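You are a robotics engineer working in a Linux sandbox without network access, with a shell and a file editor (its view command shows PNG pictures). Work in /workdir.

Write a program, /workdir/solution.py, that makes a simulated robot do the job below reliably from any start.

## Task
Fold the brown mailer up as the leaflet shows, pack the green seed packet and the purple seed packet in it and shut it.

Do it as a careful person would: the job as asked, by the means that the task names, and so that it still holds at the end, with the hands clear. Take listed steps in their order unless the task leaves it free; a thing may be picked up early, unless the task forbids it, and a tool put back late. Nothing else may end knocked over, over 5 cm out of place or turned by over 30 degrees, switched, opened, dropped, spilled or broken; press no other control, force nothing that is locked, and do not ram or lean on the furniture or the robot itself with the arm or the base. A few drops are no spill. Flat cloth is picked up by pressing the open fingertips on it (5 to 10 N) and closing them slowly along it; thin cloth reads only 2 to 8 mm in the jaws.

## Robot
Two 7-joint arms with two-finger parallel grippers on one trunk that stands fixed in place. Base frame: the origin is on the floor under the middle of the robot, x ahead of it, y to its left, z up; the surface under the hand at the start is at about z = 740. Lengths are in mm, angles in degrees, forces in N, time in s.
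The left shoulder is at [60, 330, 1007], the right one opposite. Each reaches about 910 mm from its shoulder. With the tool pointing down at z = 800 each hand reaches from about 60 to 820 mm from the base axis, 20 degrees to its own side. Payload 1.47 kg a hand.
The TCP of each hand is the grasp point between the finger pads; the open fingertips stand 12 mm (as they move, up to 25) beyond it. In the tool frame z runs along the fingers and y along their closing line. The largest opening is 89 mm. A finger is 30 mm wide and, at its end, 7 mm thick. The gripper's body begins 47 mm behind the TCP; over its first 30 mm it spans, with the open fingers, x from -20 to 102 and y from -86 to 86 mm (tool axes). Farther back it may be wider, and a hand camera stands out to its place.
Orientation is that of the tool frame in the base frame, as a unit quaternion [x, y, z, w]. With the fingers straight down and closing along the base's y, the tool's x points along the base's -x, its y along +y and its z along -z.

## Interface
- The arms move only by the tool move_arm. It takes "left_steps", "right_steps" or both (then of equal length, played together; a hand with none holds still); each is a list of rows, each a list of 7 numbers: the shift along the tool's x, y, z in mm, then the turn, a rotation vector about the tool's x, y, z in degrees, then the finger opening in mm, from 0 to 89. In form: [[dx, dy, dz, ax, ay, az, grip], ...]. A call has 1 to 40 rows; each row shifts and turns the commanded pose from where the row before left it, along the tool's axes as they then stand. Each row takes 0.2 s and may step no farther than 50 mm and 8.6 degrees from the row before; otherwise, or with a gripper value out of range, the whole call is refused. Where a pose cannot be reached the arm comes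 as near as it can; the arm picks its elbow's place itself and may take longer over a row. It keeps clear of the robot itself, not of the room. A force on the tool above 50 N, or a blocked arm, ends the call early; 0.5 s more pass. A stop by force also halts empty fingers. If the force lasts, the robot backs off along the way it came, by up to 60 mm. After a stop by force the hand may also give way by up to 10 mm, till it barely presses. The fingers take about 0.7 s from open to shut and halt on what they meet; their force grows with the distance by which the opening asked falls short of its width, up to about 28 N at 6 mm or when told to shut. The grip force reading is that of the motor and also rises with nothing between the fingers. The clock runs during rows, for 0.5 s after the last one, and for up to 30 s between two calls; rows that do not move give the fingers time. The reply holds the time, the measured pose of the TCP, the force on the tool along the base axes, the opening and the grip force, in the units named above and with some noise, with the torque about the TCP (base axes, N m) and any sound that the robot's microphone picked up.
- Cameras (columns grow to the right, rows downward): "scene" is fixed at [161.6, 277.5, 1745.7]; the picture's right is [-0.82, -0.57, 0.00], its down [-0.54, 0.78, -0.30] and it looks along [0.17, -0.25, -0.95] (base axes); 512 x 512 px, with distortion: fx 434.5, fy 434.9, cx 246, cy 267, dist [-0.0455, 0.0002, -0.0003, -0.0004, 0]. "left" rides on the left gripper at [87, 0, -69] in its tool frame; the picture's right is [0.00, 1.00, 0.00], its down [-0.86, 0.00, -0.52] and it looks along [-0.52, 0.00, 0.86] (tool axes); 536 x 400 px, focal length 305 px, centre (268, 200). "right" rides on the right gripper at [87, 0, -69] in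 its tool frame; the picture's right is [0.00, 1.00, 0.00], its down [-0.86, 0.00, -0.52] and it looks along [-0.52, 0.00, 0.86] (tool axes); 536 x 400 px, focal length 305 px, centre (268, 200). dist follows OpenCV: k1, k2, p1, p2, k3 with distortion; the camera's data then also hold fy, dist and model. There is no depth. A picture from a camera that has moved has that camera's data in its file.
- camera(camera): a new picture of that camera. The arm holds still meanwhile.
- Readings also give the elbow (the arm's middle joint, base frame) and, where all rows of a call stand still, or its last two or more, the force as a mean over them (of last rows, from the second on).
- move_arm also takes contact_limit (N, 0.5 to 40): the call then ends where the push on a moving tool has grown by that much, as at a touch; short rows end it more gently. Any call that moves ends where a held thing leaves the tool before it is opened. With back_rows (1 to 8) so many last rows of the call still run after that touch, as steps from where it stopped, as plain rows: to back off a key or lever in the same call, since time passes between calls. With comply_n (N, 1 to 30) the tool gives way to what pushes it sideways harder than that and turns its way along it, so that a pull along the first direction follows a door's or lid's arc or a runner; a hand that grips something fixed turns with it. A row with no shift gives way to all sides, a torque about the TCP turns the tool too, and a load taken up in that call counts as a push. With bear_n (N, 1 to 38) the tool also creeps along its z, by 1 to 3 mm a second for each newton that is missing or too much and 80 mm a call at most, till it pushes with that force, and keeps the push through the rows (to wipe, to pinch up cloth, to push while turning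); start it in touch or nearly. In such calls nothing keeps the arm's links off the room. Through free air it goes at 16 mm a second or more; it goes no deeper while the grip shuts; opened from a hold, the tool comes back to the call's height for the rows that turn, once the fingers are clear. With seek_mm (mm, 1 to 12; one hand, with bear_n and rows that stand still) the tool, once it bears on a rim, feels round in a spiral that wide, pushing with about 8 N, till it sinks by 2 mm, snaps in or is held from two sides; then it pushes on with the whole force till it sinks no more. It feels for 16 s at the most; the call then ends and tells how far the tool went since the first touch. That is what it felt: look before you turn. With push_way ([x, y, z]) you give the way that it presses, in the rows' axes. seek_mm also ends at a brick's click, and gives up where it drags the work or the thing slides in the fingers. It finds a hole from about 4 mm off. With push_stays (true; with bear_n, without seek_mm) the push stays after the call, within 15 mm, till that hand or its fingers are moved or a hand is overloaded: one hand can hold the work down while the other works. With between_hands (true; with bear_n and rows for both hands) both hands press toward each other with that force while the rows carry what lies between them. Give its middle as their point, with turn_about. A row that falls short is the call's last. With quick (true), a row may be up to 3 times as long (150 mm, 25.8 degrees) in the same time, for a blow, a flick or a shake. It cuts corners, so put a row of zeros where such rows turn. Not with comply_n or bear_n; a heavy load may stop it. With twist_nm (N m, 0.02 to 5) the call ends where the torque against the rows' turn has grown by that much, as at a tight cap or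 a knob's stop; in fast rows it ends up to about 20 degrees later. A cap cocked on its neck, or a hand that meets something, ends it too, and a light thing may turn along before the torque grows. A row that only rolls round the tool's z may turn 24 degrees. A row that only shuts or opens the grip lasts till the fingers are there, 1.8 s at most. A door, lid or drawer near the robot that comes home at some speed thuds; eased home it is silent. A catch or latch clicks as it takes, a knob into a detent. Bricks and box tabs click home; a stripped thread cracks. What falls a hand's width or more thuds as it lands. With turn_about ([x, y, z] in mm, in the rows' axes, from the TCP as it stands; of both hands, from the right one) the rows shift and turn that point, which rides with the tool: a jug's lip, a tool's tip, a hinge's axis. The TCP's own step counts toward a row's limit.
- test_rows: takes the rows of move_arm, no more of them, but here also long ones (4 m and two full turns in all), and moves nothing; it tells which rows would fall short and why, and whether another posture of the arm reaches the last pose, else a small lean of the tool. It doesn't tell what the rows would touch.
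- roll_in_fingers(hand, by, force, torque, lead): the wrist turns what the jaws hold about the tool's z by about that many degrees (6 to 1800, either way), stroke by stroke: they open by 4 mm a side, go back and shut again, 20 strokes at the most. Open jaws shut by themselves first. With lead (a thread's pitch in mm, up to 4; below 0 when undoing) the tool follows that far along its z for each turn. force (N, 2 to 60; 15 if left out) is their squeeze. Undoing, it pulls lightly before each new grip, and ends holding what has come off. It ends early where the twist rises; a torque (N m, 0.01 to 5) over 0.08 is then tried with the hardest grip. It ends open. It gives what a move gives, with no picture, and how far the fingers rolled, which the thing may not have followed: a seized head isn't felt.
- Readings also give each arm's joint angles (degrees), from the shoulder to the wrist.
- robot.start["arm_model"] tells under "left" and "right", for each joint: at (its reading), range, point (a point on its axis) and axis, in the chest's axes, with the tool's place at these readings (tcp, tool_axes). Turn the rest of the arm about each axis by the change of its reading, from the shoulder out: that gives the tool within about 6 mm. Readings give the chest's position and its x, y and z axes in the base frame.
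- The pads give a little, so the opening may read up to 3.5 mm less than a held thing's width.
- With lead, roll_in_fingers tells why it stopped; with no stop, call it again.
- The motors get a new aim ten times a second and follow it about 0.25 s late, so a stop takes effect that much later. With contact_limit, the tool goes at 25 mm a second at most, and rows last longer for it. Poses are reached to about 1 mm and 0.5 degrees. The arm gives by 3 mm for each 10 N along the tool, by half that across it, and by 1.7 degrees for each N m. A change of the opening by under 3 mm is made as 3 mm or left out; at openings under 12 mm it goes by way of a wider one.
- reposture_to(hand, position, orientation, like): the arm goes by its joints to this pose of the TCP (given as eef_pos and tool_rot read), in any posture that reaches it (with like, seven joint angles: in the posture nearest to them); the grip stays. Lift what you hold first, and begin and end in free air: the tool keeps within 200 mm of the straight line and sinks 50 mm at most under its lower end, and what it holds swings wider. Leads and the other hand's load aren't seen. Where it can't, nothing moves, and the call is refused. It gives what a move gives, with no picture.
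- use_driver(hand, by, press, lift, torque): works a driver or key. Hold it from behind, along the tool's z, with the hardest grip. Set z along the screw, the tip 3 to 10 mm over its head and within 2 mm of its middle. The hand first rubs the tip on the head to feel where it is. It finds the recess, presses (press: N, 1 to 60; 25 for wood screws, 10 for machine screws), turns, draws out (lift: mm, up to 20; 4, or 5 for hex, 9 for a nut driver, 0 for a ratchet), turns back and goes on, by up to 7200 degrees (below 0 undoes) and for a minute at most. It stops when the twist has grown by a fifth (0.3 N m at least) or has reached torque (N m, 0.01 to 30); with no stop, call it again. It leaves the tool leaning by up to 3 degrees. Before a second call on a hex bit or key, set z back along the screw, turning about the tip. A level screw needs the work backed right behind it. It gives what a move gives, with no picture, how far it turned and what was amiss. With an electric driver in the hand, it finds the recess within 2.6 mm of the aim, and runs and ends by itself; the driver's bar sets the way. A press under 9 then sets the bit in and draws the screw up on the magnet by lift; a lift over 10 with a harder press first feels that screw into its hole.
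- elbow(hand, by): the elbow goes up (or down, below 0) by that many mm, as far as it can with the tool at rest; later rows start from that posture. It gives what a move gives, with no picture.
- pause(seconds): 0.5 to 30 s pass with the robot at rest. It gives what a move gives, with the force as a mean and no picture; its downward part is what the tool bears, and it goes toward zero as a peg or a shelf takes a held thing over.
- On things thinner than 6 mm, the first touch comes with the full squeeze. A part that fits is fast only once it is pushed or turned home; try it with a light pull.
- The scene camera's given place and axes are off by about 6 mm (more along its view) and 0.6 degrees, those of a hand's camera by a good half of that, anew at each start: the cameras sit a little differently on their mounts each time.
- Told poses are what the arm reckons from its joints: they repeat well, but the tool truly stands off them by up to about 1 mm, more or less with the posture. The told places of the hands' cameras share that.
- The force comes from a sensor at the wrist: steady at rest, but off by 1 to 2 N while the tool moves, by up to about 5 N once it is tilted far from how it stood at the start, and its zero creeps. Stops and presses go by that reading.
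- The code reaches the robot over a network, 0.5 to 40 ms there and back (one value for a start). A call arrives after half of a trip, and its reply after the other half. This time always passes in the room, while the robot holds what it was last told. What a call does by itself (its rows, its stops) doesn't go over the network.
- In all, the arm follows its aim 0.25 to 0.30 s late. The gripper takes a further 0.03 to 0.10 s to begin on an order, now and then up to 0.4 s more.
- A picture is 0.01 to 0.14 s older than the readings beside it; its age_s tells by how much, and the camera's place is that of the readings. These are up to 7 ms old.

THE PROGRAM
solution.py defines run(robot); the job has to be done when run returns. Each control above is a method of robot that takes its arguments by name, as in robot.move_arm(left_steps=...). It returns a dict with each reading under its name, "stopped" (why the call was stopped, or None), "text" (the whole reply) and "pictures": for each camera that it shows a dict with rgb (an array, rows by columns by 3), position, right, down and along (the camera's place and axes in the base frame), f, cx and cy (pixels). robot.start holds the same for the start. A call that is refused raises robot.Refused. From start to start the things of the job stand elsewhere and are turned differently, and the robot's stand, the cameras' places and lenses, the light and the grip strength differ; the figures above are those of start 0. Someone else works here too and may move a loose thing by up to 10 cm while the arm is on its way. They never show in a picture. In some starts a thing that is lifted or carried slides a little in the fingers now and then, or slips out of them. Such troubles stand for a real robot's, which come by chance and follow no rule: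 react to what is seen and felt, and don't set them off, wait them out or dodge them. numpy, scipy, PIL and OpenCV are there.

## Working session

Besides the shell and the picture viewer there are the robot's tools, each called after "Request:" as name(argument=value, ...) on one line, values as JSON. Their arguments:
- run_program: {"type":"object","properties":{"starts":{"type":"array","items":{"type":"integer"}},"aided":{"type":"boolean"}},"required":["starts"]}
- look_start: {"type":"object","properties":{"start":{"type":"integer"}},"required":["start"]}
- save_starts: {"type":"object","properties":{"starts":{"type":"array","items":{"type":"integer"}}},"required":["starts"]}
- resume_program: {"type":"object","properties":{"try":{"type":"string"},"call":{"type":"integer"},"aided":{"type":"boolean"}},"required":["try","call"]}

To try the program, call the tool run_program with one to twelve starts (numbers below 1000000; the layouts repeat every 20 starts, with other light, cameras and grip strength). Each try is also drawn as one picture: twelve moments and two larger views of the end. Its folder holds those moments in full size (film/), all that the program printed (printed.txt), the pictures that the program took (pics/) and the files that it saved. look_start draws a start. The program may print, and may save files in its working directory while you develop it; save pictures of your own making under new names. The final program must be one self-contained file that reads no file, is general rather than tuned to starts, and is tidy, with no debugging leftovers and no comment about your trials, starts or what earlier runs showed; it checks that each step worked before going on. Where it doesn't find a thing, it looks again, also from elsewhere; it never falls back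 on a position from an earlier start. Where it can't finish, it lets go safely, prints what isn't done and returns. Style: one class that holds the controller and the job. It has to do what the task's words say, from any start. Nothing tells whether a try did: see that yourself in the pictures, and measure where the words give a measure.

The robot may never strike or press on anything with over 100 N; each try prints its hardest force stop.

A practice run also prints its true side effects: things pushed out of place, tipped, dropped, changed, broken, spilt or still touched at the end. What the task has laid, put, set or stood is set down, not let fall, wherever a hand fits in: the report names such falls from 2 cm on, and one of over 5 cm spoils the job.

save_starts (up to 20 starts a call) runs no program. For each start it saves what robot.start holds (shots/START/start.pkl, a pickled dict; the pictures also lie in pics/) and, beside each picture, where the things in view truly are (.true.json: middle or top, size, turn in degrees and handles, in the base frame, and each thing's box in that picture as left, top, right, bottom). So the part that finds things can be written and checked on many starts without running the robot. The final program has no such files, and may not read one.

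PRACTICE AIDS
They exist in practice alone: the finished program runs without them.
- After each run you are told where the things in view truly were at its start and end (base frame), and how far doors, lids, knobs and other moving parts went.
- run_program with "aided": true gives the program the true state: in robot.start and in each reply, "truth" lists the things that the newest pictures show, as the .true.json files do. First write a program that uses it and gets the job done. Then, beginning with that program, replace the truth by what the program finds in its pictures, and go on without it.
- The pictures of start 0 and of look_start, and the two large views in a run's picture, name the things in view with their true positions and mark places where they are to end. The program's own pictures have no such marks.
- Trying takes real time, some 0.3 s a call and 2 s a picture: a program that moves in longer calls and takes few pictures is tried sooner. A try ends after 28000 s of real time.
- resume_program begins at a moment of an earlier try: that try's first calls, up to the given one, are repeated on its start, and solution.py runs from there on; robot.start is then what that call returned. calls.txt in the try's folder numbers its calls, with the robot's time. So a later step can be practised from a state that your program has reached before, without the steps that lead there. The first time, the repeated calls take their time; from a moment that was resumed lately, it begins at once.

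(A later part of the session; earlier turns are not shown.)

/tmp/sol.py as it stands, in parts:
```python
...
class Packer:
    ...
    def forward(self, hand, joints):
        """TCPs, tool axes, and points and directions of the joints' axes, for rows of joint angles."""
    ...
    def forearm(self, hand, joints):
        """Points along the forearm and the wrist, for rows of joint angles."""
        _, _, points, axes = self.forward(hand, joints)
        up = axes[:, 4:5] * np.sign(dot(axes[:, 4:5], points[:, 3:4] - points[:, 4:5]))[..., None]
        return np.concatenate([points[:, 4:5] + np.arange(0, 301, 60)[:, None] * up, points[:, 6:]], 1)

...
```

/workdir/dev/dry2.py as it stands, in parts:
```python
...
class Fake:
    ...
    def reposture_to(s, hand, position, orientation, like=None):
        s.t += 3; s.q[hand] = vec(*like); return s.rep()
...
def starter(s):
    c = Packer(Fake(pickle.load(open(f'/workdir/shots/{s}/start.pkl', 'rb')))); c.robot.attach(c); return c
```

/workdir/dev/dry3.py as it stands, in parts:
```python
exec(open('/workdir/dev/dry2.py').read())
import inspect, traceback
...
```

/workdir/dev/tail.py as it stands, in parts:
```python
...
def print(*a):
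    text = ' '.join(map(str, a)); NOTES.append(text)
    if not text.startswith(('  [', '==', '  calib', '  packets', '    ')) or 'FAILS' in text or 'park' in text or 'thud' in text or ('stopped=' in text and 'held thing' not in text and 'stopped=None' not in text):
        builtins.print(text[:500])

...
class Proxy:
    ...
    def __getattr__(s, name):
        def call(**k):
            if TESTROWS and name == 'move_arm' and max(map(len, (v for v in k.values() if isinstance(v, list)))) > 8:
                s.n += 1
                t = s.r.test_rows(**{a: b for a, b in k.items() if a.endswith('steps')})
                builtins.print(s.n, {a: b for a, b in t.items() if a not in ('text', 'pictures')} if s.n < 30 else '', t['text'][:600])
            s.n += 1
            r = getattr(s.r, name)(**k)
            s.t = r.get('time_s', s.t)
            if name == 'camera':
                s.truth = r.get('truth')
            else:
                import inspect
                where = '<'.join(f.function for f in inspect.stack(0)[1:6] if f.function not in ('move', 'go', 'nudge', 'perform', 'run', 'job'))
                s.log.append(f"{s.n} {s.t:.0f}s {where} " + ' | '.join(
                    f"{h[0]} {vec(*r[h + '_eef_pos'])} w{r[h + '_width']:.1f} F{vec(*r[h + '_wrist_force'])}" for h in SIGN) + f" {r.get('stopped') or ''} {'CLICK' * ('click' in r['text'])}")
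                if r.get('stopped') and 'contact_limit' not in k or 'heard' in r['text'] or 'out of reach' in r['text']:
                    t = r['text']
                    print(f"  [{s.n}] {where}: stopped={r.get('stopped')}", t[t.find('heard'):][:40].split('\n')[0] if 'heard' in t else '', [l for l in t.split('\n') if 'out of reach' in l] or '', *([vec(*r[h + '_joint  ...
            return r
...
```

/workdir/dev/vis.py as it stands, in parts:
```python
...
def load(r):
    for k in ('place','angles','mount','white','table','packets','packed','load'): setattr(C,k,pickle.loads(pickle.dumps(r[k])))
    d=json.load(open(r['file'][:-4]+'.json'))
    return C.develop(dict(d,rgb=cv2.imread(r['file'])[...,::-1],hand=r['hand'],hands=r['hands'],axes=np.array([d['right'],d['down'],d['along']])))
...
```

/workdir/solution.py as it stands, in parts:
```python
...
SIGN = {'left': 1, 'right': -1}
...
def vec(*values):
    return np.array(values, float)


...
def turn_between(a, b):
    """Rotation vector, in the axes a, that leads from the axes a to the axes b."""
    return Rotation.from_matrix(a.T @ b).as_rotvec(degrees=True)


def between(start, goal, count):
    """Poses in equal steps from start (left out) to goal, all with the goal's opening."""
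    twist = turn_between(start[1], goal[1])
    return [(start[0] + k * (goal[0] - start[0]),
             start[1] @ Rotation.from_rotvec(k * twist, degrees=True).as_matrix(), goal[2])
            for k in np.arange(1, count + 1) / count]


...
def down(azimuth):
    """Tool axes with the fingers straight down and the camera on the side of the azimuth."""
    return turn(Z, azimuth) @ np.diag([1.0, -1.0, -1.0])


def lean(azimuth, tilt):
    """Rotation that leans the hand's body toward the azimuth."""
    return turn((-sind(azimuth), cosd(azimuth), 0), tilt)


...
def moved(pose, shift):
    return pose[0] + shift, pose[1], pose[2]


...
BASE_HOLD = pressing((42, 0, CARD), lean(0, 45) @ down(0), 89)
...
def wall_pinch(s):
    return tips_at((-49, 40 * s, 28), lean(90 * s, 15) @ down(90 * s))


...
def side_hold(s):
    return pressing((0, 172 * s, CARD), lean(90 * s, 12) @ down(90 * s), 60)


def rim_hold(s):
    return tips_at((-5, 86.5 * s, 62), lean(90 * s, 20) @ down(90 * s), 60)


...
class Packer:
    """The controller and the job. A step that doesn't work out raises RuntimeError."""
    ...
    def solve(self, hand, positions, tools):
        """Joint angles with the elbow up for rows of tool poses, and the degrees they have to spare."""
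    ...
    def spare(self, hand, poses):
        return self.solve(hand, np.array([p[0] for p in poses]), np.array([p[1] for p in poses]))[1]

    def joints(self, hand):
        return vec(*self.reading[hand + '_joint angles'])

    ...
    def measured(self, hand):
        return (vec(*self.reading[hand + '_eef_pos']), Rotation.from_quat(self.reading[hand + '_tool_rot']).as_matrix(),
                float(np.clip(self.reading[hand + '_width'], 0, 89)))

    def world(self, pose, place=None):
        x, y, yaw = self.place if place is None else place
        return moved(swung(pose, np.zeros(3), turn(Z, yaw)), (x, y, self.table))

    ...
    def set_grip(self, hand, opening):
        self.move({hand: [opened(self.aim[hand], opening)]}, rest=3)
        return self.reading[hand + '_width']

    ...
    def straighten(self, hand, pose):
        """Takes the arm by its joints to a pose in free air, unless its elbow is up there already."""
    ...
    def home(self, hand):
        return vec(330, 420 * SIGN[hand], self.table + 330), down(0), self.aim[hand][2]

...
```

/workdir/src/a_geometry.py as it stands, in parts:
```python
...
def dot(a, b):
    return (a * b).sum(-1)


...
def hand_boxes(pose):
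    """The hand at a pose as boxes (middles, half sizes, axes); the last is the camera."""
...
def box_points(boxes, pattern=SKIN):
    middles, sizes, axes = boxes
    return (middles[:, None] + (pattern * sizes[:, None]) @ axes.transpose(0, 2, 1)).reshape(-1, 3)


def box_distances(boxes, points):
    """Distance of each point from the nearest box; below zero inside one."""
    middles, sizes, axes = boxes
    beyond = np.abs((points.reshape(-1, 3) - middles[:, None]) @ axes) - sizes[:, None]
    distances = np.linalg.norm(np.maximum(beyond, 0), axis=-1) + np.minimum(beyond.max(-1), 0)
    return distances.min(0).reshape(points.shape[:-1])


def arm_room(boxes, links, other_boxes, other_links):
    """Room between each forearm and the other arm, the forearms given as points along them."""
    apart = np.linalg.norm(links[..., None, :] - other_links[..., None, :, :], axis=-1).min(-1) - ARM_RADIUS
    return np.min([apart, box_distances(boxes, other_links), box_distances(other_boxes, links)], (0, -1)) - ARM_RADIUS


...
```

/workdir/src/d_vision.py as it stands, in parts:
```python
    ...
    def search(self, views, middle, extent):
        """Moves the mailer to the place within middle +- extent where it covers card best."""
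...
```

```bash
cd /workdir; sed -i "s/builtins.print(s.n, {a: b for a, b in t.items() if a not in ('text', 'pictures')} if s.n < 30 else '', t\['text'\]\[:600\])/'every row' in t['text'] or builtins.print(s.n, t['text'][:300])/" dev/tail.py; grep -n "every row" dev/tail.py
cat > dev/mkx.py <<'E'
"""mkx.py EXP : solution.py = src + an experiment"""
import sys
src = ''.join(open(f'/workdir/src/{n}.py').read() for n in ('a_geometry', 'b_poses', 'c_motion', 'd_vision', 'd2_finding', 'e_job'))
src += '\n\n' + open(f'/workdir/dev/{sys.argv[1]}.py').read()
open('/workdir/solution.py', 'w').write(src); compile(src, 's', 'exec')
E
cat > dev/x1.py <<'E'
import pickle, time
def run(robot):
    c = Packer(robot); rng = np.random.default_rng(1); out = []
    for h in SIGN: c.straighten(h, c.home(h))
    c.heights[:] = 0
    t0 = time.time()
    for hold, place in ((BASE_HOLD, (400, 150, 0)), (BASE_HOLD, (430, 200, -35)), (wall_pinch(1), (420, 100, 10)), (rim_hold(1), (400, 60, 20)), (side_hold(1), (380, 0, 0))):
        pose = moved(c.world(hold, vec(*place)), 90 * Z)
        c.straighten('left', pose)
        j = c.solve('left', pose[0][None], pose[1][None])[0][0]
        c.reading = robot.reposture_to(hand='left', position=pose[0].tolist(), like=j.tolist(), orientation=Rotation.from_matrix(pose[1]).as_quat().tolist())
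        c.aim['left'] = c.measured('left')
        c.set_grip('left', hold[2])
        for k in range(60):
            goal = (vec(*rng.uniform((220, 40, 840), (560, 330, 1080))), lean(rng.uniform(-180, 180), rng.uniform(0, 40)) @ down(rng.uniform(-100, 160)), rng.choice((0, 89)))
            if c.spare('right', [goal])[0] < 10: continue
            way = between(c.measured('right'), goal, 40)
            if c.spare('right', way).min() < 5: continue
            rows = [[*map(float, a[1].T @ (b[0] - a[0])), *map(float, turn_between(a[1], b[1])), float(b[2])] for a, b in zip([c.measured('right')] + way, way)]
            t = robot.test_rows(right_steps=rows)['text']
            out.append(dict(left=c.joints('left'), lpose=c.measured('left'), way=way, text=t))
    print(len(out), time.time() - t0)
    pickle.dump(out, open('probe.pkl', 'wb'))
E
python dev/mkx.py x1
```

```text
44:                'every row' in t['text'] or builtins.print(s.n, t['text'][:300])
```

Request:
run_program(starts=[0])

```text
start 0: the program ran to its end; ended at 38 s after 233 calls; force stops 0; side effects: none; picture: runs/055_start0/film.png
truly, at the start (base frame, mm): brown mailer middle [304.0, 152.0, 741.0], turned -91.0 degrees; seed packet middle [263.0, -120.0, 749.0], turned 107.0 degrees; brown mailer inside top [308.0, 152.0, 743.0], turned -91.0 degrees; seed packet middle [455.0, -80.0, 749.0], turned -162.0 degrees; brown mailer left lid wing middle [463.0, 239.0, 741.0], turned to 0.0 degrees (shut 90.0, open 0.0); brown mailer left back ear middle [384.0, 247.0, 741.0], turned to 0.0 degrees (shut 90.0, open 0.0); drive brush middle [436.0, -173.0, 769.0], turned -90.0 degrees; divider middle [395.0, 511.0, 789.0], turned 0.0 degrees; brown mailer left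 inner wall middle [307.0, 328.0, 741.0], turned to -0.0 degrees (shut 90.0, open 0.0); brown mailer left wall top middle [307.0, 295.0, 741.0], turned to -0.0 degrees (shut 90.0, open 0.0); brown mailer left outer wall middle [306.0, 261.0, 741.0], turned to -0.0 degrees (shut 90.0, open 0.0); brown mailer lid middle [462.0, 150.0, 741.0], turned to -0.0 degrees (shut 90.0, open 0.0); brown mailer back wall middle [384.0, 151.0, 741.0], turned to -0.0 degrees (shut 90.0, open 0.0); brown mailer right inner wall middle [301.0, -23.0, 741.0], turned to -0.0 degrees (shut 90.0, open 0.0); short brush middle [420.0, -241.0, 769.0], turned -90.0 degrees; brown mailer right wall top middle [302.0, 10.0, 741.0], turned to -0.0 degrees (shut 90.0, open 0.0)
truly, at the end (base frame, mm): brown mailer middle [304.0, 152.0, 741.0], turned -91.0 degrees; seed packet middle [263.0, -120.0, 749.0], turned 107.0 degrees; brown mailer inside top [308.0, 152.0, 743.0], turned -91.0 degrees; seed packet middle [455.0, -80.0, 749.0], turned -162.0 degrees; brown mailer back wall middle [384.0, 151.0, 741.0], turned to -0.0 degrees (shut 90.0, open 0.0); brown mailer lid middle [462.0, 150.0, 741.0], turned to -0.0 degrees (shut 90.0, open 0.0); brown mailer left back ear middle [384.0, 247.0, 741.0], turned to 0.0 degrees (shut 90.0, open 0.0); brown mailer right back ear middle [380.0, 55.0, 741.0], turned to 0.0 degrees (shut 90.0, open 0.0); brown mailer left lid wing middle [463.0, 239.0, 741.0], turned to 0.0 degrees (shut 90.0, open 0.0); brown mailer left outer wall middle [306.0, 261.0, 741.0], turned to -0.0 degrees (shut 90.0, open 0.0); brown mailer right lid wing middle [460.0, 60.0, 741.0], turned to 0.0 degrees (shut 90.0, open 0.0); brown mailer right outer wall middle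 [302.0, 43.0, 741.0], turned to -0.0 degrees (shut 90.0, open 0.0); brown mailer left wall top middle [307.0, 295.0, 741.0], turned to -0.0 degrees (shut 90.0, open 0.0); brown mailer front wall middle [225.0, 154.0, 741.0], turned to 0.0 degrees (shut 90.0, open 0.0); brown mailer tuck flap middle [536.0, 148.0, 741.0], turned to -0.0 degrees (shut 90.0, open 0.0); brown mailer right wall top middle [302.0, 10.0, 741.0], turned to -0.0 degrees (shut 90.0, open 0.0)
truly, parts that move: brown mailer left lid wing turns from 90 (shut) to 0 (open) degrees: 0 at the start, 0 to 0 on the way, 0 at the end; brown mailer left back ear turns from 90 (shut) to 0 (open) degrees: 0 at the start, 0 to 0 on the way, 0 at the end; brown mailer left inner wall turns from 90 (shut) to 0 (open) degrees: -0 at the start, -0 to -0 on the way, -0 at the end; brown mailer left wall top turns from 90 (shut) to 0 (open) degrees: -0 at the start, -0 to -0 on the way, -0 at the end; brown mailer left outer wall turns from 90 (shut) to 0 (open) degrees: -0 at the start, -0 to -0 on the way, -0 at the end; brown mailer lid turns from 90 (shut) to 0 (open) degrees: -0 at the start, -0 to -0 on the way, -0 at the end; brown mailer back wall turns from 90 (shut) to 0 (open) degrees: -0 at the start, -0 to -0 on the way, -0 at the end; brown mailer right inner wall turns from 90 (shut) to 0 (open) degrees: -0 at the start, -0 to -0 on the way, -0 at the end
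219 124.02039122581482
```

```bash
cd /workdir; cat > /tmp/pr.py <<'E'
exec(open('/workdir/dev/dry2.py').read())
c=starter(0); D=pickle.load(open('/workdir/runs/055_start0/probe.pkl','rb'))
import collections
print(collections.Counter(re.sub(r'[-\d.]+','N',re.search(r'\(row \d+: ([^;]*)',d['text']).group(1)) if 'fall short' in d['text'] else 'ok' for d in D))
print([d['text'] for d in D if 'fall short' in d['text']][:3])
print({tuple(np.round(d['left'])) for d in D})
def segs(h,j):
    tcp,tool,p,a=c.forward(h,j[None]); p=p[0]; tcp=tcp[0]; z=tool[0][:,2]
    up=a[0,4]*np.sign(a[0,4]@(p[3]-p[4]))
    return dict(upper=(p[0],p[3]),fore=(p[4],p[4]+300*up),fore2=(p[4],p[3]),wrist=(p[5],p[6]+0*z),flange=(p[6],tcp-150*z),grip=(tcp-150*z,tcp-50*z))
def sd(a,b):
    t=np.linspace(0,1,25)[:,None]; A=a[0]+t*(a[1]-a[0]); B=b[0]+t*(b[1]-b[0]); return np.linalg.norm(A[:,None]-B,axis=-1).min()
rows=[]
for d in D:
    m=re.search(r'\(row (\d+): ([^;]*)',d['text']); way=d['way']
    J,sp=c.solve('right',np.array([p[0] for p in way]),np.array([p[1] for p in way])); L=c.forearm('right',J); LL=c.forearm('left',d['left'][None])[0]; fb=hand_boxes(d['lpose'])
    room=np.array([arm_room(hand_boxes(p),l,fb,LL) for p,l in zip(way,L)]); gap=np.array([box_distances(hand_boxes(p),box_points(fb)).min() for p in way])
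    k=int(m.group(1))-1 if m else int(np.minimum(room,gap).argmin())
    S,T=segs('right',J[k]),segs('left',d['left']); best=sorted((round(sd(S[a],T[b])),a,b) for a in S for b in T)[:2]
    rows.append((bool(m),round(room[k]),round(gap[k]),round(room[max(k-1,0)]),round(gap[max(k-1,0)]),best,m and m.group(2)[:30]))
for r in sorted(rows,key=lambda r:(r[0],-min(r[1:3]))):
    if r[0] or min(r[1:3])<15: print(r)
E
python /tmp/pr.py
```

```text
Counter({'the arm would meet the other arm': 132, 'ok': 85, "the arm would meet the robot's body": 2})
['right hand would fall short: row 38, 39, 40 (row 38: the arm would meet the other arm; short by 13.0 mm and 1.0 degrees; no clear posture reaches the last pose from here; it does with the tool turned by [10.0, -11.0, 0.0] degrees about the base axes)', 'right hand would fall short: row 34, 35, 36, 37, 38, 39, 40 (row 34: the arm would meet the other arm; short by 8.0 mm and 0.0 degrees; no clear posture reaches the last pose from here)', 'right hand would fall short: row 35, 36, 37, 38, 39, 40 (row 35: the arm would meet the other arm; short by 8.0 mm and 2.0 degrees; no clear posture reaches the last pose from here)']
{(np.float64(26.0), np.float64(-28.0), np.float64(-0.0), np.float64(158.0), np.float64(23.0), np.float64(38.0), np.float64(119.0)), (np.float64(18.0), np.float64(34.0), np.float64(0.0), np.float64(93.0), np.float64(13.0), np.float64(97.0), np.float64(14.0)), (np.float64(23.0), np.float64(-13.0), np.float64(0.0), np.float64(152.0), np.float64(18.0), np.float64(38.0), np.float64(99.0)), (np.float64(25.0), np.float64(38.0), np.float64(-0.0), np.float64(87.0), np.float64(-7.0), np.float64(100.0), np.float64(-9.0)), (np.float64(28.0), np.float64(-20.0), np.float64(-0.0), np.float64(155.0), np.float64(20.0), np.float64(37.0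), np.float64(113.0))}
(False, 40, 14, 47, 16, [(110, 'grip', 'grip'), (170, 'flange', 'fore2')], None)
(False, 28, 14, 33, 18, [(167, 'grip', 'grip'), (180, 'grip', 'flange')], None)
(False, 26, 14, 33, 20, [(151, 'grip', 'grip'), (168, 'grip', 'flange')], None)
(False, 12, 48, 17, 51, [(138, 'wrist', 'fore2'), (141, 'flange', 'fore2')], None)
(False, 27, 11, 41, 18, [(102, 'grip', 'grip'), (103, 'grip', 'flange')], None)
(False, 11, 47, 21, 42, [(110, 'flange', 'fore2'), (110, 'grip', 'fore2')], None)
(False, 10, 87, 20, 95, [(98, 'grip', 'fore2'), (105, 'grip', 'fore')], None)
(False, 44, 9, 55, 20, [(109, 'grip', 'grip'), (147, 'grip', 'flange')], None)
(False, 41, 9, 53, 21, [(118, 'grip', 'grip'), (144, 'flange', 'grip')], None)
(False, 22, 7, 34, 12, [(102, 'grip', 'grip'), (124, 'flange', 'grip')], None)
(False, 59, 4, 63, 8, [(100, 'grip', 'grip'), (164, 'grip', 'flange')], None)
(False, 35, 4, 29, 6, [(113, 'grip', 'grip'), (116, 'wrist', 'fore2')], None)
(False, 24, -1, 31, 1, [(124, 'grip', 'grip'), (133, 'flange', 'grip')], None)
(False, 62, -2, 71, 0, [(139, 'grip', 'grip'), (176, 'flange', 'grip')], None)
(False, 10, -2, 23, 9, [(101, 'grip', 'grip'), (114, 'flange', 'grip')], None)
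(False, 22, -2, 26, 5, [(128, 'grip', 'flange'), (128, 'grip', 'grip')], None)
(False, 19, -3, 24, 10, [(138, 'grip', 'flange'), (138, 'grip', 'grip')], None)
(False, 11, -4, 19, -3, [(102, 'grip', 'grip'), (110, 'grip', 'wrist')], None)
(False, 27, -5, 38, 0, [(125, 'grip', 'grip'), (141, 'grip', 'flange')], None)
(False, 20, -6, 17, -2, [(91, 'fore', 'fore2'), (91, 'fore2', 'fore2')], None)
(False, -2, -11, 5, -4, [(101, 'flange', 'wrist'), (101, 'grip', 'wrist')], None)
(False, -16, -10, -15, -5, [(87, 'grip', 'grip'), (91, 'fore', 'fore2')], None)
(False, 10, -17, 10, -12, [(68, 'grip', 'grip'), (134, 'grip', 'flange')], None)
(False, 11, -21, 19, -9, [(66, 'grip', 'grip'), (110, 'grip', 'flange')], None)
(False, -21, -6, -14, -6, [(101, 'grip', 'grip'), (114, 'flange', 'wrist')], None)
(False, -8, -21, 5, -11, [(66, 'grip', 'grip'), (93, 'grip', 'flange')], None)
(False, -6, -22, 6, -12, [(87, 'grip', 'grip'), (90, 'flange', 'flange')], None)
(False, -24, -22, -18, -20, [(56, 'grip', 'grip'), (79, 'grip', 'flange')], None)
(False, -25, -1, -17, -7, [(102, 'flange', 'wrist'), (102, 'grip', 'wrist')], None)
(False, -15, -27, -17, -19, [(38, 'grip', 'grip'), (80, 'grip', 'flange')], None)
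(False, -41, -20, -35, -9, [(48, 'grip', 'grip'), (91, 'grip', 'flange')], None)
(True, 155, 111, 156, 106, [(145, 'flange', 'upper'), (145, 'grip', 'upper')], 'the arm would meet the other a')
(True, 67, 178, 69, 176, [(120, 'grip', 'upper'), (122, 'flange', 'upper')], 'the arm would meet the other a')
(True, 47, 213, 55, 212, [(137, 'grip', 'upper'), (141, 'grip', 'fore2')], 'the arm would meet the other a')
(True, 44, 57, 58, 70, [(139, 'grip', 'fore'), (139, 'grip', 'fore2')], 'the arm would meet the other a')
(True, 44, 238, 44, 238, [(111, 'flange', 'fore2'), (111, 'grip', 'fore2')], 'the arm would meet the other a')
(True, 37, 142, 49, 149, [(161, 'flange', 'fore2'), (161, 'grip', 'fore2')], 'the arm would meet the other a')
(True, 33, 57, 47, 70, [(130, 'grip', 'fore'), (130, 'grip', 'fore2')], 'the arm would meet the other a')
(True, 31, 54, 43, 65, [(122, 'grip', 'fore'), (123, 'grip', 'fore2')], 'the arm would meet the other a')
(True, 42, 26, 58, 41, [(125, 'grip', 'wrist'), (138, 'grip', 'fore')], 'the arm would meet the other a')
(True, 20, 202, 30, 203, [(95, 'flange', 'fore2'), (95, 'grip', 'fore2')], 'the arm would meet the other a')
(True, 27, 14, 39, 28, [(118, 'grip', 'wrist'), (124, 'grip', 'fore2')], 'the arm would meet the other a')
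(True, 29, 14, 44, 26, [(115, 'grip', 'wrist'), (129, 'grip', 'fore')], 'the arm would meet the other a')
(True, 16, 14, 26, 14, [(120, 'grip', 'wrist'), (129, 'grip', 'grip')], 'the arm would meet the other a')
(True, 13, 152, 26, 151, [(112, 'flange', 'fore2'), (112, 'grip', 'fore2')], 'the arm would meet the other a')
(True, 13, 151, 22, 149, [(89, 'grip', 'fore2'), (90, 'flange', 'fore2')], 'the arm would meet the other a')
(True, 11, 97, 21, 103, [(126, 'flange', 'fore2'), (126, 'grip', 'fore2')], 'the arm would meet the other a')
(True, 11, 31, 15, 41, [(133, 'grip', 'wrist'), (143, 'grip', 'fore')], 'the arm would meet the other a')
(True, 11, 12, 21, 23, [(109, 'grip', 'wrist'), (114, 'grip', 'flange')], 'the arm would meet the other a')
(True, 15, 10, 28, 24, [(107, 'grip', 'wrist'), (112, 'grip', 'flange')], 'the arm would meet the other a')
(True, 10, 84, 12, 82, [(134, 'wrist', 'fore2'), (141, 'fore', 'fore2')], 'the arm would meet the other a')
(True, 27, 10, 36, 23, [(108, 'grip', 'wrist'), (113, 'grip', 'flange')], 'the arm would meet the other a')
(True, 22, 10, 34, 16, [(114, 'grip', 'wrist'), (117, 'grip', 'grip')], "the arm would meet the robot's")
(True, 20, 10, 30, 14, [(115, 'grip', 'grip'), (116, 'grip', 'flange')], 'the arm would meet the other a')
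(True, 9, 121, 14, 125, [(107, 'grip', 'fore2'), (110, 'grip', 'fore')], 'the arm would meet the other a')
(True, 17, 9, 27, 23, [(109, 'grip', 'flange'), (109, 'grip', 'grip')], 'the arm would meet the other a')
(True, 19, 8, 34, 12, [(135, 'flange', 'fore'), (135, 'flange', 'fore2')], 'the arm would meet the other a')
(True, 29, 8, 32, 11, [(133, 'grip', 'flange'), (133, 'grip', 'grip')], 'the arm would meet the other a')
(True, 15, 8, 29, 23, [(109, 'grip', 'flange'), (109, 'grip', 'grip')], 'the arm would meet the other a')
(True, 7, 42, 19, 52, [(145, 'grip', 'fore2'), (148, 'grip', 'fore')], 'the arm would meet the other a')
(True, 7, 37, 19, 32, [(155, 'grip', 'wrist'), (158, 'grip', 'fore')], 'the arm would meet the other a')
(True, 25, 7, 42, 21, [(120, 'grip', 'wrist'), (126, 'grip', 'fore')], 'the arm would meet the other a')
(True, 6, 42, 18, 49, [(108, 'flange', 'fore'), (108, 'grip', 'fore')], 'the arm would meet the other a')
(True, 19, 5, 35, 22, [(146, 'grip', 'flange'), (146, 'grip', 'grip')], 'the arm would meet the other a')
(True, 13, 5, 29, 14, [(125, 'grip', 'fore'), (126, 'grip', 'fore2')], 'the arm would meet the other a')
(True, 4, 59, 19, 62, [(95, 'flange', 'fore2'), (95, 'grip', 'fore2')], 'the arm would meet the other a')
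(True, 4, 22, 16, 22, [(101, 'flange', 'fore2'), (101, 'grip', 'fore2')], 'the arm would meet the other a')
(True, 3, 161, 12, 166, [(142, 'grip', 'fore2'), (143, 'flange', 'fore')], 'the arm would meet the other a')
(True, 8, 2, 17, 13, [(76, 'grip', 'fore'), (76, 'grip', 'fore2')], 'the arm would meet the other a')
(True, 32, 2, 46, 13, [(141, 'grip', 'wrist'), (149, 'grip', 'flange')], 'the arm would meet the other a')
(True, 20, 2, 32, 14, [(146, 'grip', 'wrist'), (151, 'grip', 'flange')], 'the arm would meet the other a')
(True, 1, 7, 15, 21, [(88, 'grip', 'wrist'), (92, 'grip', 'flange')], 'the arm would meet the other a')
(True, 42, 1, 47, 11, [(130, 'grip', 'flange'), (130, 'grip', 'grip')], 'the arm would meet the other a')
(True, 4, 1, 13, 14, [(109, 'grip', 'grip'), (114, 'grip', 'flange')], 'the arm would meet the other a')
(True, 0, 168, 16, 167, [(101, 'flange', 'fore2'), (101, 'grip', 'fore2')], 'the arm would meet the other a')
(True, 0, 10, 14, 4, [(110, 'grip', 'wrist'), (120, 'grip', 'fore2')], 'the arm would meet the other a')
(True, 18, 0, 31, 14, [(135, 'grip', 'grip'), (135, 'grip', 'wrist')], 'the arm would meet the other a')
(True, 0, 89, 8, 91, [(110, 'flange', 'fore2'), (110, 'grip', 'fore2')], 'the arm would meet the other a')
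(True, 0, 130, 8, 135, [(106, 'grip', 'fore2'), (124, 'grip', 'fore')], 'the arm would meet the other a')
(True, 0, 24, 17, 39, [(114, 'flange', 'fore2'), (114, 'flange', 'wrist')], 'the arm would meet the other a')
(True, 0, 47, 11, 55, [(124, 'flange', 'fore2'), (124, 'grip', 'fore2')], 'the arm would meet the other a')
(True, 10, 0, 19, 10, [(124, 'grip', 'flange'), (124, 'grip', 'grip')], 'the arm would meet the other a')
(True, 7, 0, 16, 8, [(97, 'grip', 'grip'), (101, 'grip', 'flange')], 'the arm would meet the other a')
(True, 2, -1, 10, 4, [(72, 'grip', 'flange'), (72, 'grip', 'grip')], 'the arm would meet the other a')
(True, -2, 86, 6, 88, [(127, 'wrist', 'fore2'), (128, 'flange', 'fore2')], 'the arm would meet the other a')
(True, -2, 88, 18, 101, [(118, 'flange', 'fore2'), (118, 'grip', 'fore2')], 'the arm would meet the other a')
(True, -3, 38, 7, 44, [(118, 'wrist', 'fore2'), (120, 'flange', 'fore2')], 'the arm would meet the other a')
(True, -3, 106, 11, 104, [(116, 'wrist', 'fore2'), (118, 'flange', 'fore2')], 'the arm would meet the other a')
(True, -3, -2, 8, 5, [(102, 'grip', 'grip'), (102, 'grip', 'wrist')], 'the arm would meet the other a')
(True, 23, -3, 29, 9, [(110, 'grip', 'wrist'), (114, 'grip', 'flange')], 'the arm would meet the other a')
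(True, 0, -3, 16, -1, [(100, 'flange', 'flange'), (100, 'flange', 'grip')], 'the arm would meet the other a')
(True, 0, -4, 9, 3, [(93, 'grip', 'grip'), (98, 'grip', 'flange')], 'the arm would meet the other a')
(True, 7, -4, 8, 4, [(129, 'grip', 'flange'), (129, 'grip', 'grip')], 'the arm would meet the other a')
(True, 3, -4, 12, 3, [(113, 'grip', 'wrist'), (118, 'grip', 'grip')], 'the arm would meet the other a')
(True, -4, -3, 11, 1, [(98, 'flange', 'wrist'), (98, 'grip', 'wrist')], 'the arm would meet the other a')
(True, 11, -4, 22, 0, [(81, 'grip', 'flange'), (81, 'grip', 'grip')], 'the arm would meet the other a')
(True, -1, -4, 14, 10, [(99, 'flange', 'fore'), (99, 'grip', 'fore')], 'the arm would meet the other a')
(True, -5, -5, 6, 0, [(94, 'grip', 'wrist'), (100, 'grip', 'grip')], 'the arm would meet the other a')
(True, 7, -5, 20, 7, [(133, 'grip', 'grip'), (134, 'grip', 'wrist')], 'the arm would meet the other a')
(True, -6, 67, -3, 76, [(123, 'grip', 'fore2'), (130, 'grip', 'fore')], 'the arm would meet the other a')
(True, -6, 53, 1, 60, [(72, 'flange', 'fore2'), (72, 'grip', 'fore2')], 'the arm would meet the other a')
(True, -8, 76, 7, 77, [(85, 'grip', 'fore2'), (90, 'grip', 'fore')], 'the arm would meet the other a')
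(True, -5, -8, 5, -5, [(90, 'grip', 'grip'), (94, 'flange', 'wrist')], 'the arm would meet the other a')
(True, -9, 83, 6, 85, [(117, 'flange', 'fore2'), (117, 'grip', 'fore2')], 'the arm would meet the other a')
(True, 0, -9, 9, -5, [(94, 'grip', 'grip'), (97, 'flange', 'wrist')], 'the arm would meet the other a')
(True, -9, -9, 4, -12, [(77, 'wrist', 'flange'), (77, 'wrist', 'grip')], 'the arm would meet the other a')
(True, -10, -4, 2, 0, [(94, 'flange', 'fore2'), (94, 'grip', 'fore2')], 'the arm would meet the other a')
(True, 9, -10, 20, -4, [(93, 'grip', 'wrist'), (110, 'grip', 'fore')], 'the arm would meet the other a')
(True, 2, -10, 2, -9, [(100, 'grip', 'flange'), (100, 'grip', 'grip')], 'the arm would meet the other a')
(True, -5, -11, -7, -7, [(104, 'grip', 'flange'), (104, 'grip', 'grip')], 'the arm would meet the other a')
(True, -5, -11, 11, -5, [(107, 'flange', 'grip'), (107, 'grip', 'grip')], 'the arm would meet the other a')
(True, -12, 74, 0, 83, [(131, 'flange', 'fore2'), (131, 'grip', 'fore2')], 'the arm would meet the other a')
(True, -12, 135, 2, 140, [(121, 'flange', 'fore2'), (121, 'grip', 'fore2')], 'the arm would meet the other a')
(True, -1, -12, 10, -5, [(92, 'flange', 'wrist'), (92, 'grip', 'wrist')], 'the arm would meet the other a')
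(True, -7, -12, 7, -7, [(86, 'flange', 'wrist'), (86, 'grip', 'wrist')], 'the arm would meet the other a')
(True, -13, 66, 4, 80, [(121, 'grip', 'fore2'), (126, 'grip', 'fore')], 'the arm would meet the other a')
(True, -13, 5, -7, -5, [(83, 'fore2', 'flange'), (83, 'fore2', 'grip')], 'the arm would meet the other a')
(True, -11, -14, -5, -10, [(87, 'grip', 'flange'), (87, 'grip', 'grip')], 'the arm would meet the other a')
(True, -15, 3, -2, -2, [(103, 'grip', 'wrist'), (104, 'grip', 'grip')], 'the arm would meet the other a')
(True, -15, 53, 0, 57, [(67, 'flange', 'fore2'), (67, 'grip', 'fore2')], 'the arm would meet the other a')
(True, -14, -15, -1, -7, [(85, 'flange', 'grip'), (85, 'grip', 'grip')], 'the arm would meet the other a')
(True, -15, -4, -3, -4, [(96, 'grip', 'wrist'), (97, 'grip', 'flange')], 'the arm would meet the other a')
(True, -10, -15, -4, -4, [(82, 'grip', 'grip'), (97, 'flange', 'wrist')], 'the arm would meet the other a')
(True, -17, 24, -3, 39, [(71, 'grip', 'fore2'), (72, 'grip', 'fore')], 'the arm would meet the other a')
(True, -17, -2, -10, -1, [(107, 'grip', 'grip'), (111, 'flange', 'fore2')], 'the arm would meet the other a')
(True, -17, -10, -6, -5, [(56, 'grip', 'grip'), (58, 'grip', 'flange')], 'the arm would meet the other a')
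(True, -17, 79, 1, 94, [(111, 'grip', 'fore2'), (116, 'grip', 'fore')], 'the arm would meet the other a')
(True, -14, -17, -5, -10, [(69, 'grip', 'grip'), (77, 'grip', 'flange')], 'the arm would meet the other a')
(True, -18, -13, -16, -7, [(75, 'grip', 'grip'), (86, 'grip', 'wrist')], 'the arm would meet the other a')
(True, -17, -18, -15, -19, [(71, 'grip', 'grip'), (72, 'grip', 'wrist')], 'the arm would meet the other a')
(True, -16, -18, -7, -7, [(84, 'grip', 'flange'), (84, 'grip', 'grip')], 'the arm would meet the other a')
(True, -8, -18, 7, -4, [(97, 'flange', 'grip'), (97, 'grip', 'grip')], 'the arm would meet the other a')
(True, -11, -18, 5, -4, [(82, 'flange', 'wrist'), (82, 'grip', 'wrist')], 'the arm would meet the other a')
(True, -18, -7, -1, 2, [(76, 'grip', 'grip'), (77, 'grip', 'flange')], 'the arm would meet the other a')
(True, -18, -13, -2, -10, [(78, 'grip', 'wrist'), (80, 'flange', 'wrist')], 'the arm would meet the other a')
(True, -18, -4, -1, 8, [(116, 'grip', 'grip'), (122, 'grip', 'flange')], 'the arm would meet the other a')
(True, -19, -4, -4, -2, [(93, 'grip', 'flange'), (93, 'grip', 'grip')], 'the arm would meet the other a')
(True, -20, -16, -4, -7, [(82, 'flange', 'flange'), (82, 'flange', 'grip')], 'the arm would meet the other a')
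(True, -21, -3, -11, 2, [(112, 'grip', 'wrist'), (114, 'flange', 'wrist')], 'the arm would meet the other a')
(True, -22, -4, -11, -3, [(54, 'grip', 'wrist'), (61, 'grip', 'flange')], 'the arm would meet the other a')
(True, -19, -22, -17, -22, [(63, 'grip', 'grip'), (76, 'grip', 'flange')], 'the arm would meet the other a')
(True, -22, -15, -22, -7, [(75, 'grip', 'grip'), (79, 'grip', 'flange')], 'the arm would meet the other a')
(True, -24, 4, -8, 11, [(92, 'flange', 'fore2'), (92, 'grip', 'fore2')], 'the arm would meet the other a')
(True, -6, -24, -6, -14, [(86, 'wrist', 'flange'), (86, 'wrist', 'grip')], 'the arm would meet the other a')
(True, -14, -24, -5, -7, [(90, 'flange', 'wrist'), (90, 'grip', 'wrist')], 'the arm would meet the other a')
(True, -24, -7, -11, -6, [(76, 'grip', 'wrist'), (79, 'grip', 'flange')], 'the arm would meet the other a')
(True, -26, 20, -18, 14, [(54, 'grip', 'fore2'), (59, 'flange', 'fore')], 'the arm would meet the other a')
(True, -26, -24, -17, -22, [(39, 'grip', 'grip'), (58, 'grip', 'flange')], 'the arm would meet the other a')
(True, -14, -26, -1, -15, [(61, 'grip', 'grip'), (82, 'grip', 'flange')], 'the arm would meet the other a')
(True, -28, -23, -20, -20, [(14, 'grip', 'grip'), (68, 'grip', 'flange')], 'the arm would meet the other a')
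(True, -28, -10, -15, -5, [(84, 'grip', 'flange'), (84, 'grip', 'grip')], 'the arm would meet the other a')
(True, -29, -2, -17, -5, [(81, 'grip', 'flange'), (81, 'grip', 'grip')], 'the arm would meet the other a')
(True, -23, -29, -13, -25, [(33, 'grip', 'grip'), (62, 'grip', 'flange')], 'the arm would meet the other a')
(True, -30, -10, -30, -8, [(64, 'grip', 'grip'), (98, 'flange', 'wrist')], 'the arm would meet the other a')
(True, -31, 21, -31, 29, [(64, 'grip', 'fore2'), (71, 'grip', 'fore')], 'the arm would meet the other a')
(True, -34, 21, -27, 27, [(50, 'grip', 'fore2'), (52, 'grip', 'fore')], 'the arm would meet the other a')
(True, -34, -25, -32, -26, [(59, 'grip', 'grip'), (60, 'flange', 'grip')], 'the arm would meet the other a')
(True, -35, -21, -18, -10, [(49, 'grip', 'grip'), (60, 'grip', 'flange')], "the arm would meet the robot's")
(True, -36, -27, -19, -17, [(49, 'grip', 'grip'), (62, 'grip', 'flange')], 'the arm would meet the other a')
(True, -37, 40, -24, 45, [(63, 'flange', 'fore'), (63, 'grip', 'fore')], 'the arm would meet the other a')
(True, -37, 1, -38, 4, [(83, 'flange', 'wrist'), (83, 'grip', 'wrist')], 'the arm would meet the other a')
(True, -41, -27, -35, -27, [(41, 'grip', 'grip'), (52, 'flange', 'grip')], 'the arm would meet the other a')
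(True, -42, 0, -37, -7, [(100, 'grip', 'flange'), (100, 'grip', 'grip')], 'the arm would meet the other a')
(True, -42, -16, -39, -14, [(58, 'grip', 'grip'), (72, 'grip', 'flange')], 'the arm would meet the other a')
(True, -51, -29, -42, -25, [(7, 'grip', 'grip'), (45, 'flange', 'grip')], 'the arm would meet the other a')
```

```bash
cd /workdir; cat > /tmp/pr2.py <<'E'
exec(open('/workdir/dev/dry2.py').read())
c=starter(0); D=pickle.load(open('/workdir/runs/055_start0/probe.pkl','rb'))
def links(h,J):
    _,_,p,a=c.forward(h,J)
    up=a[:,4:5]*np.sign(dot(a[:,4:5],p[:,3:4]-p[:,4:5]))[...,None]
    return np.concatenate([p[:,4:5]+np.arange(0,301,60)[:,None]*up,p[:,6:],p[:,3:4],p[:,:1]+(p[:,2:3]-p[:,:1])*vec(.25,.5,.75,1)[:,None]],1)
S=[]
for d in D:
    m=re.search(r'\(row (\d+): ([^;]*)',d['text']); way=d['way']
    J,sp=c.solve('right',np.array([p[0] for p in way]),np.array([p[1] for p in way])); L=links('right',J); LL=links('left',d['left'][None])[0]; fb=hand_boxes(d['lpose'])
    k=int(m.group(1))-1 if m else 41
    for i in ([k] if m else [])+list(range(max(0,min(k,41)-10),min(k-1,40),2)):
        b=hand_boxes(way[i])
        S.append((i==k,np.linalg.norm(L[i][:,None]-LL,axis=-1),box_distances(b,LL),box_distances(fb,L[i]),box_distances(b,box_points(fb)).min()))
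bad,A,B,C,G=map(np.array,zip(*S))
def room(r): return np.min([(A-r[:,None]-r).min((1,2)),(B-r).min(1),(C-r).min(1),G],0)
def loss(r): x=room(r); return (np.maximum(x[bad]-5,0)**1.5).sum()*3+(np.maximum(-5-x[~bad],0)**1.5).sum()+.02*((r-50)**2).sum()
r=minimize(loss,np.full(12,50.),method='Powell').x; print(r)
for r in (r,np.r_[[42]*7,[-99]*5],np.r_[[50]*12],np.r_[[48]*7,[62]*5],np.r_[[50]*7,[65]*5]):
    x=room(r); print(np.percentile(x[bad],[10,50,90,95,99,100]),np.percentile(x[~bad],[0,1,5,10]))
E
python /tmp/pr2.py
```

```text
[69.7 30.2 33.9 49.9 50.  50.  16.4 53.5 50.  50.  78.7 50. ]
[-27.6 -13.2   5.    9.4  16.1  18.7] [-29.2 -21.4  -8.6  -2.1]
[-28.8  -5.5  13.2  31.3  60.5 110.7] [-36.6 -24.2  -8.7  -0.1]
[-36.8 -11.    8.4  14.   32.7  36.3] [-44.6 -31.9 -11.1  -1.4]
[-34.2  -9.8   8.6  12.9  26.5  38.3] [-42.6 -29.9 -10.9  -1.4]
[-36.8 -11.5   8.3  11.6  25.8  36.3] [-44.6 -31.9 -11.7  -1.7]
```

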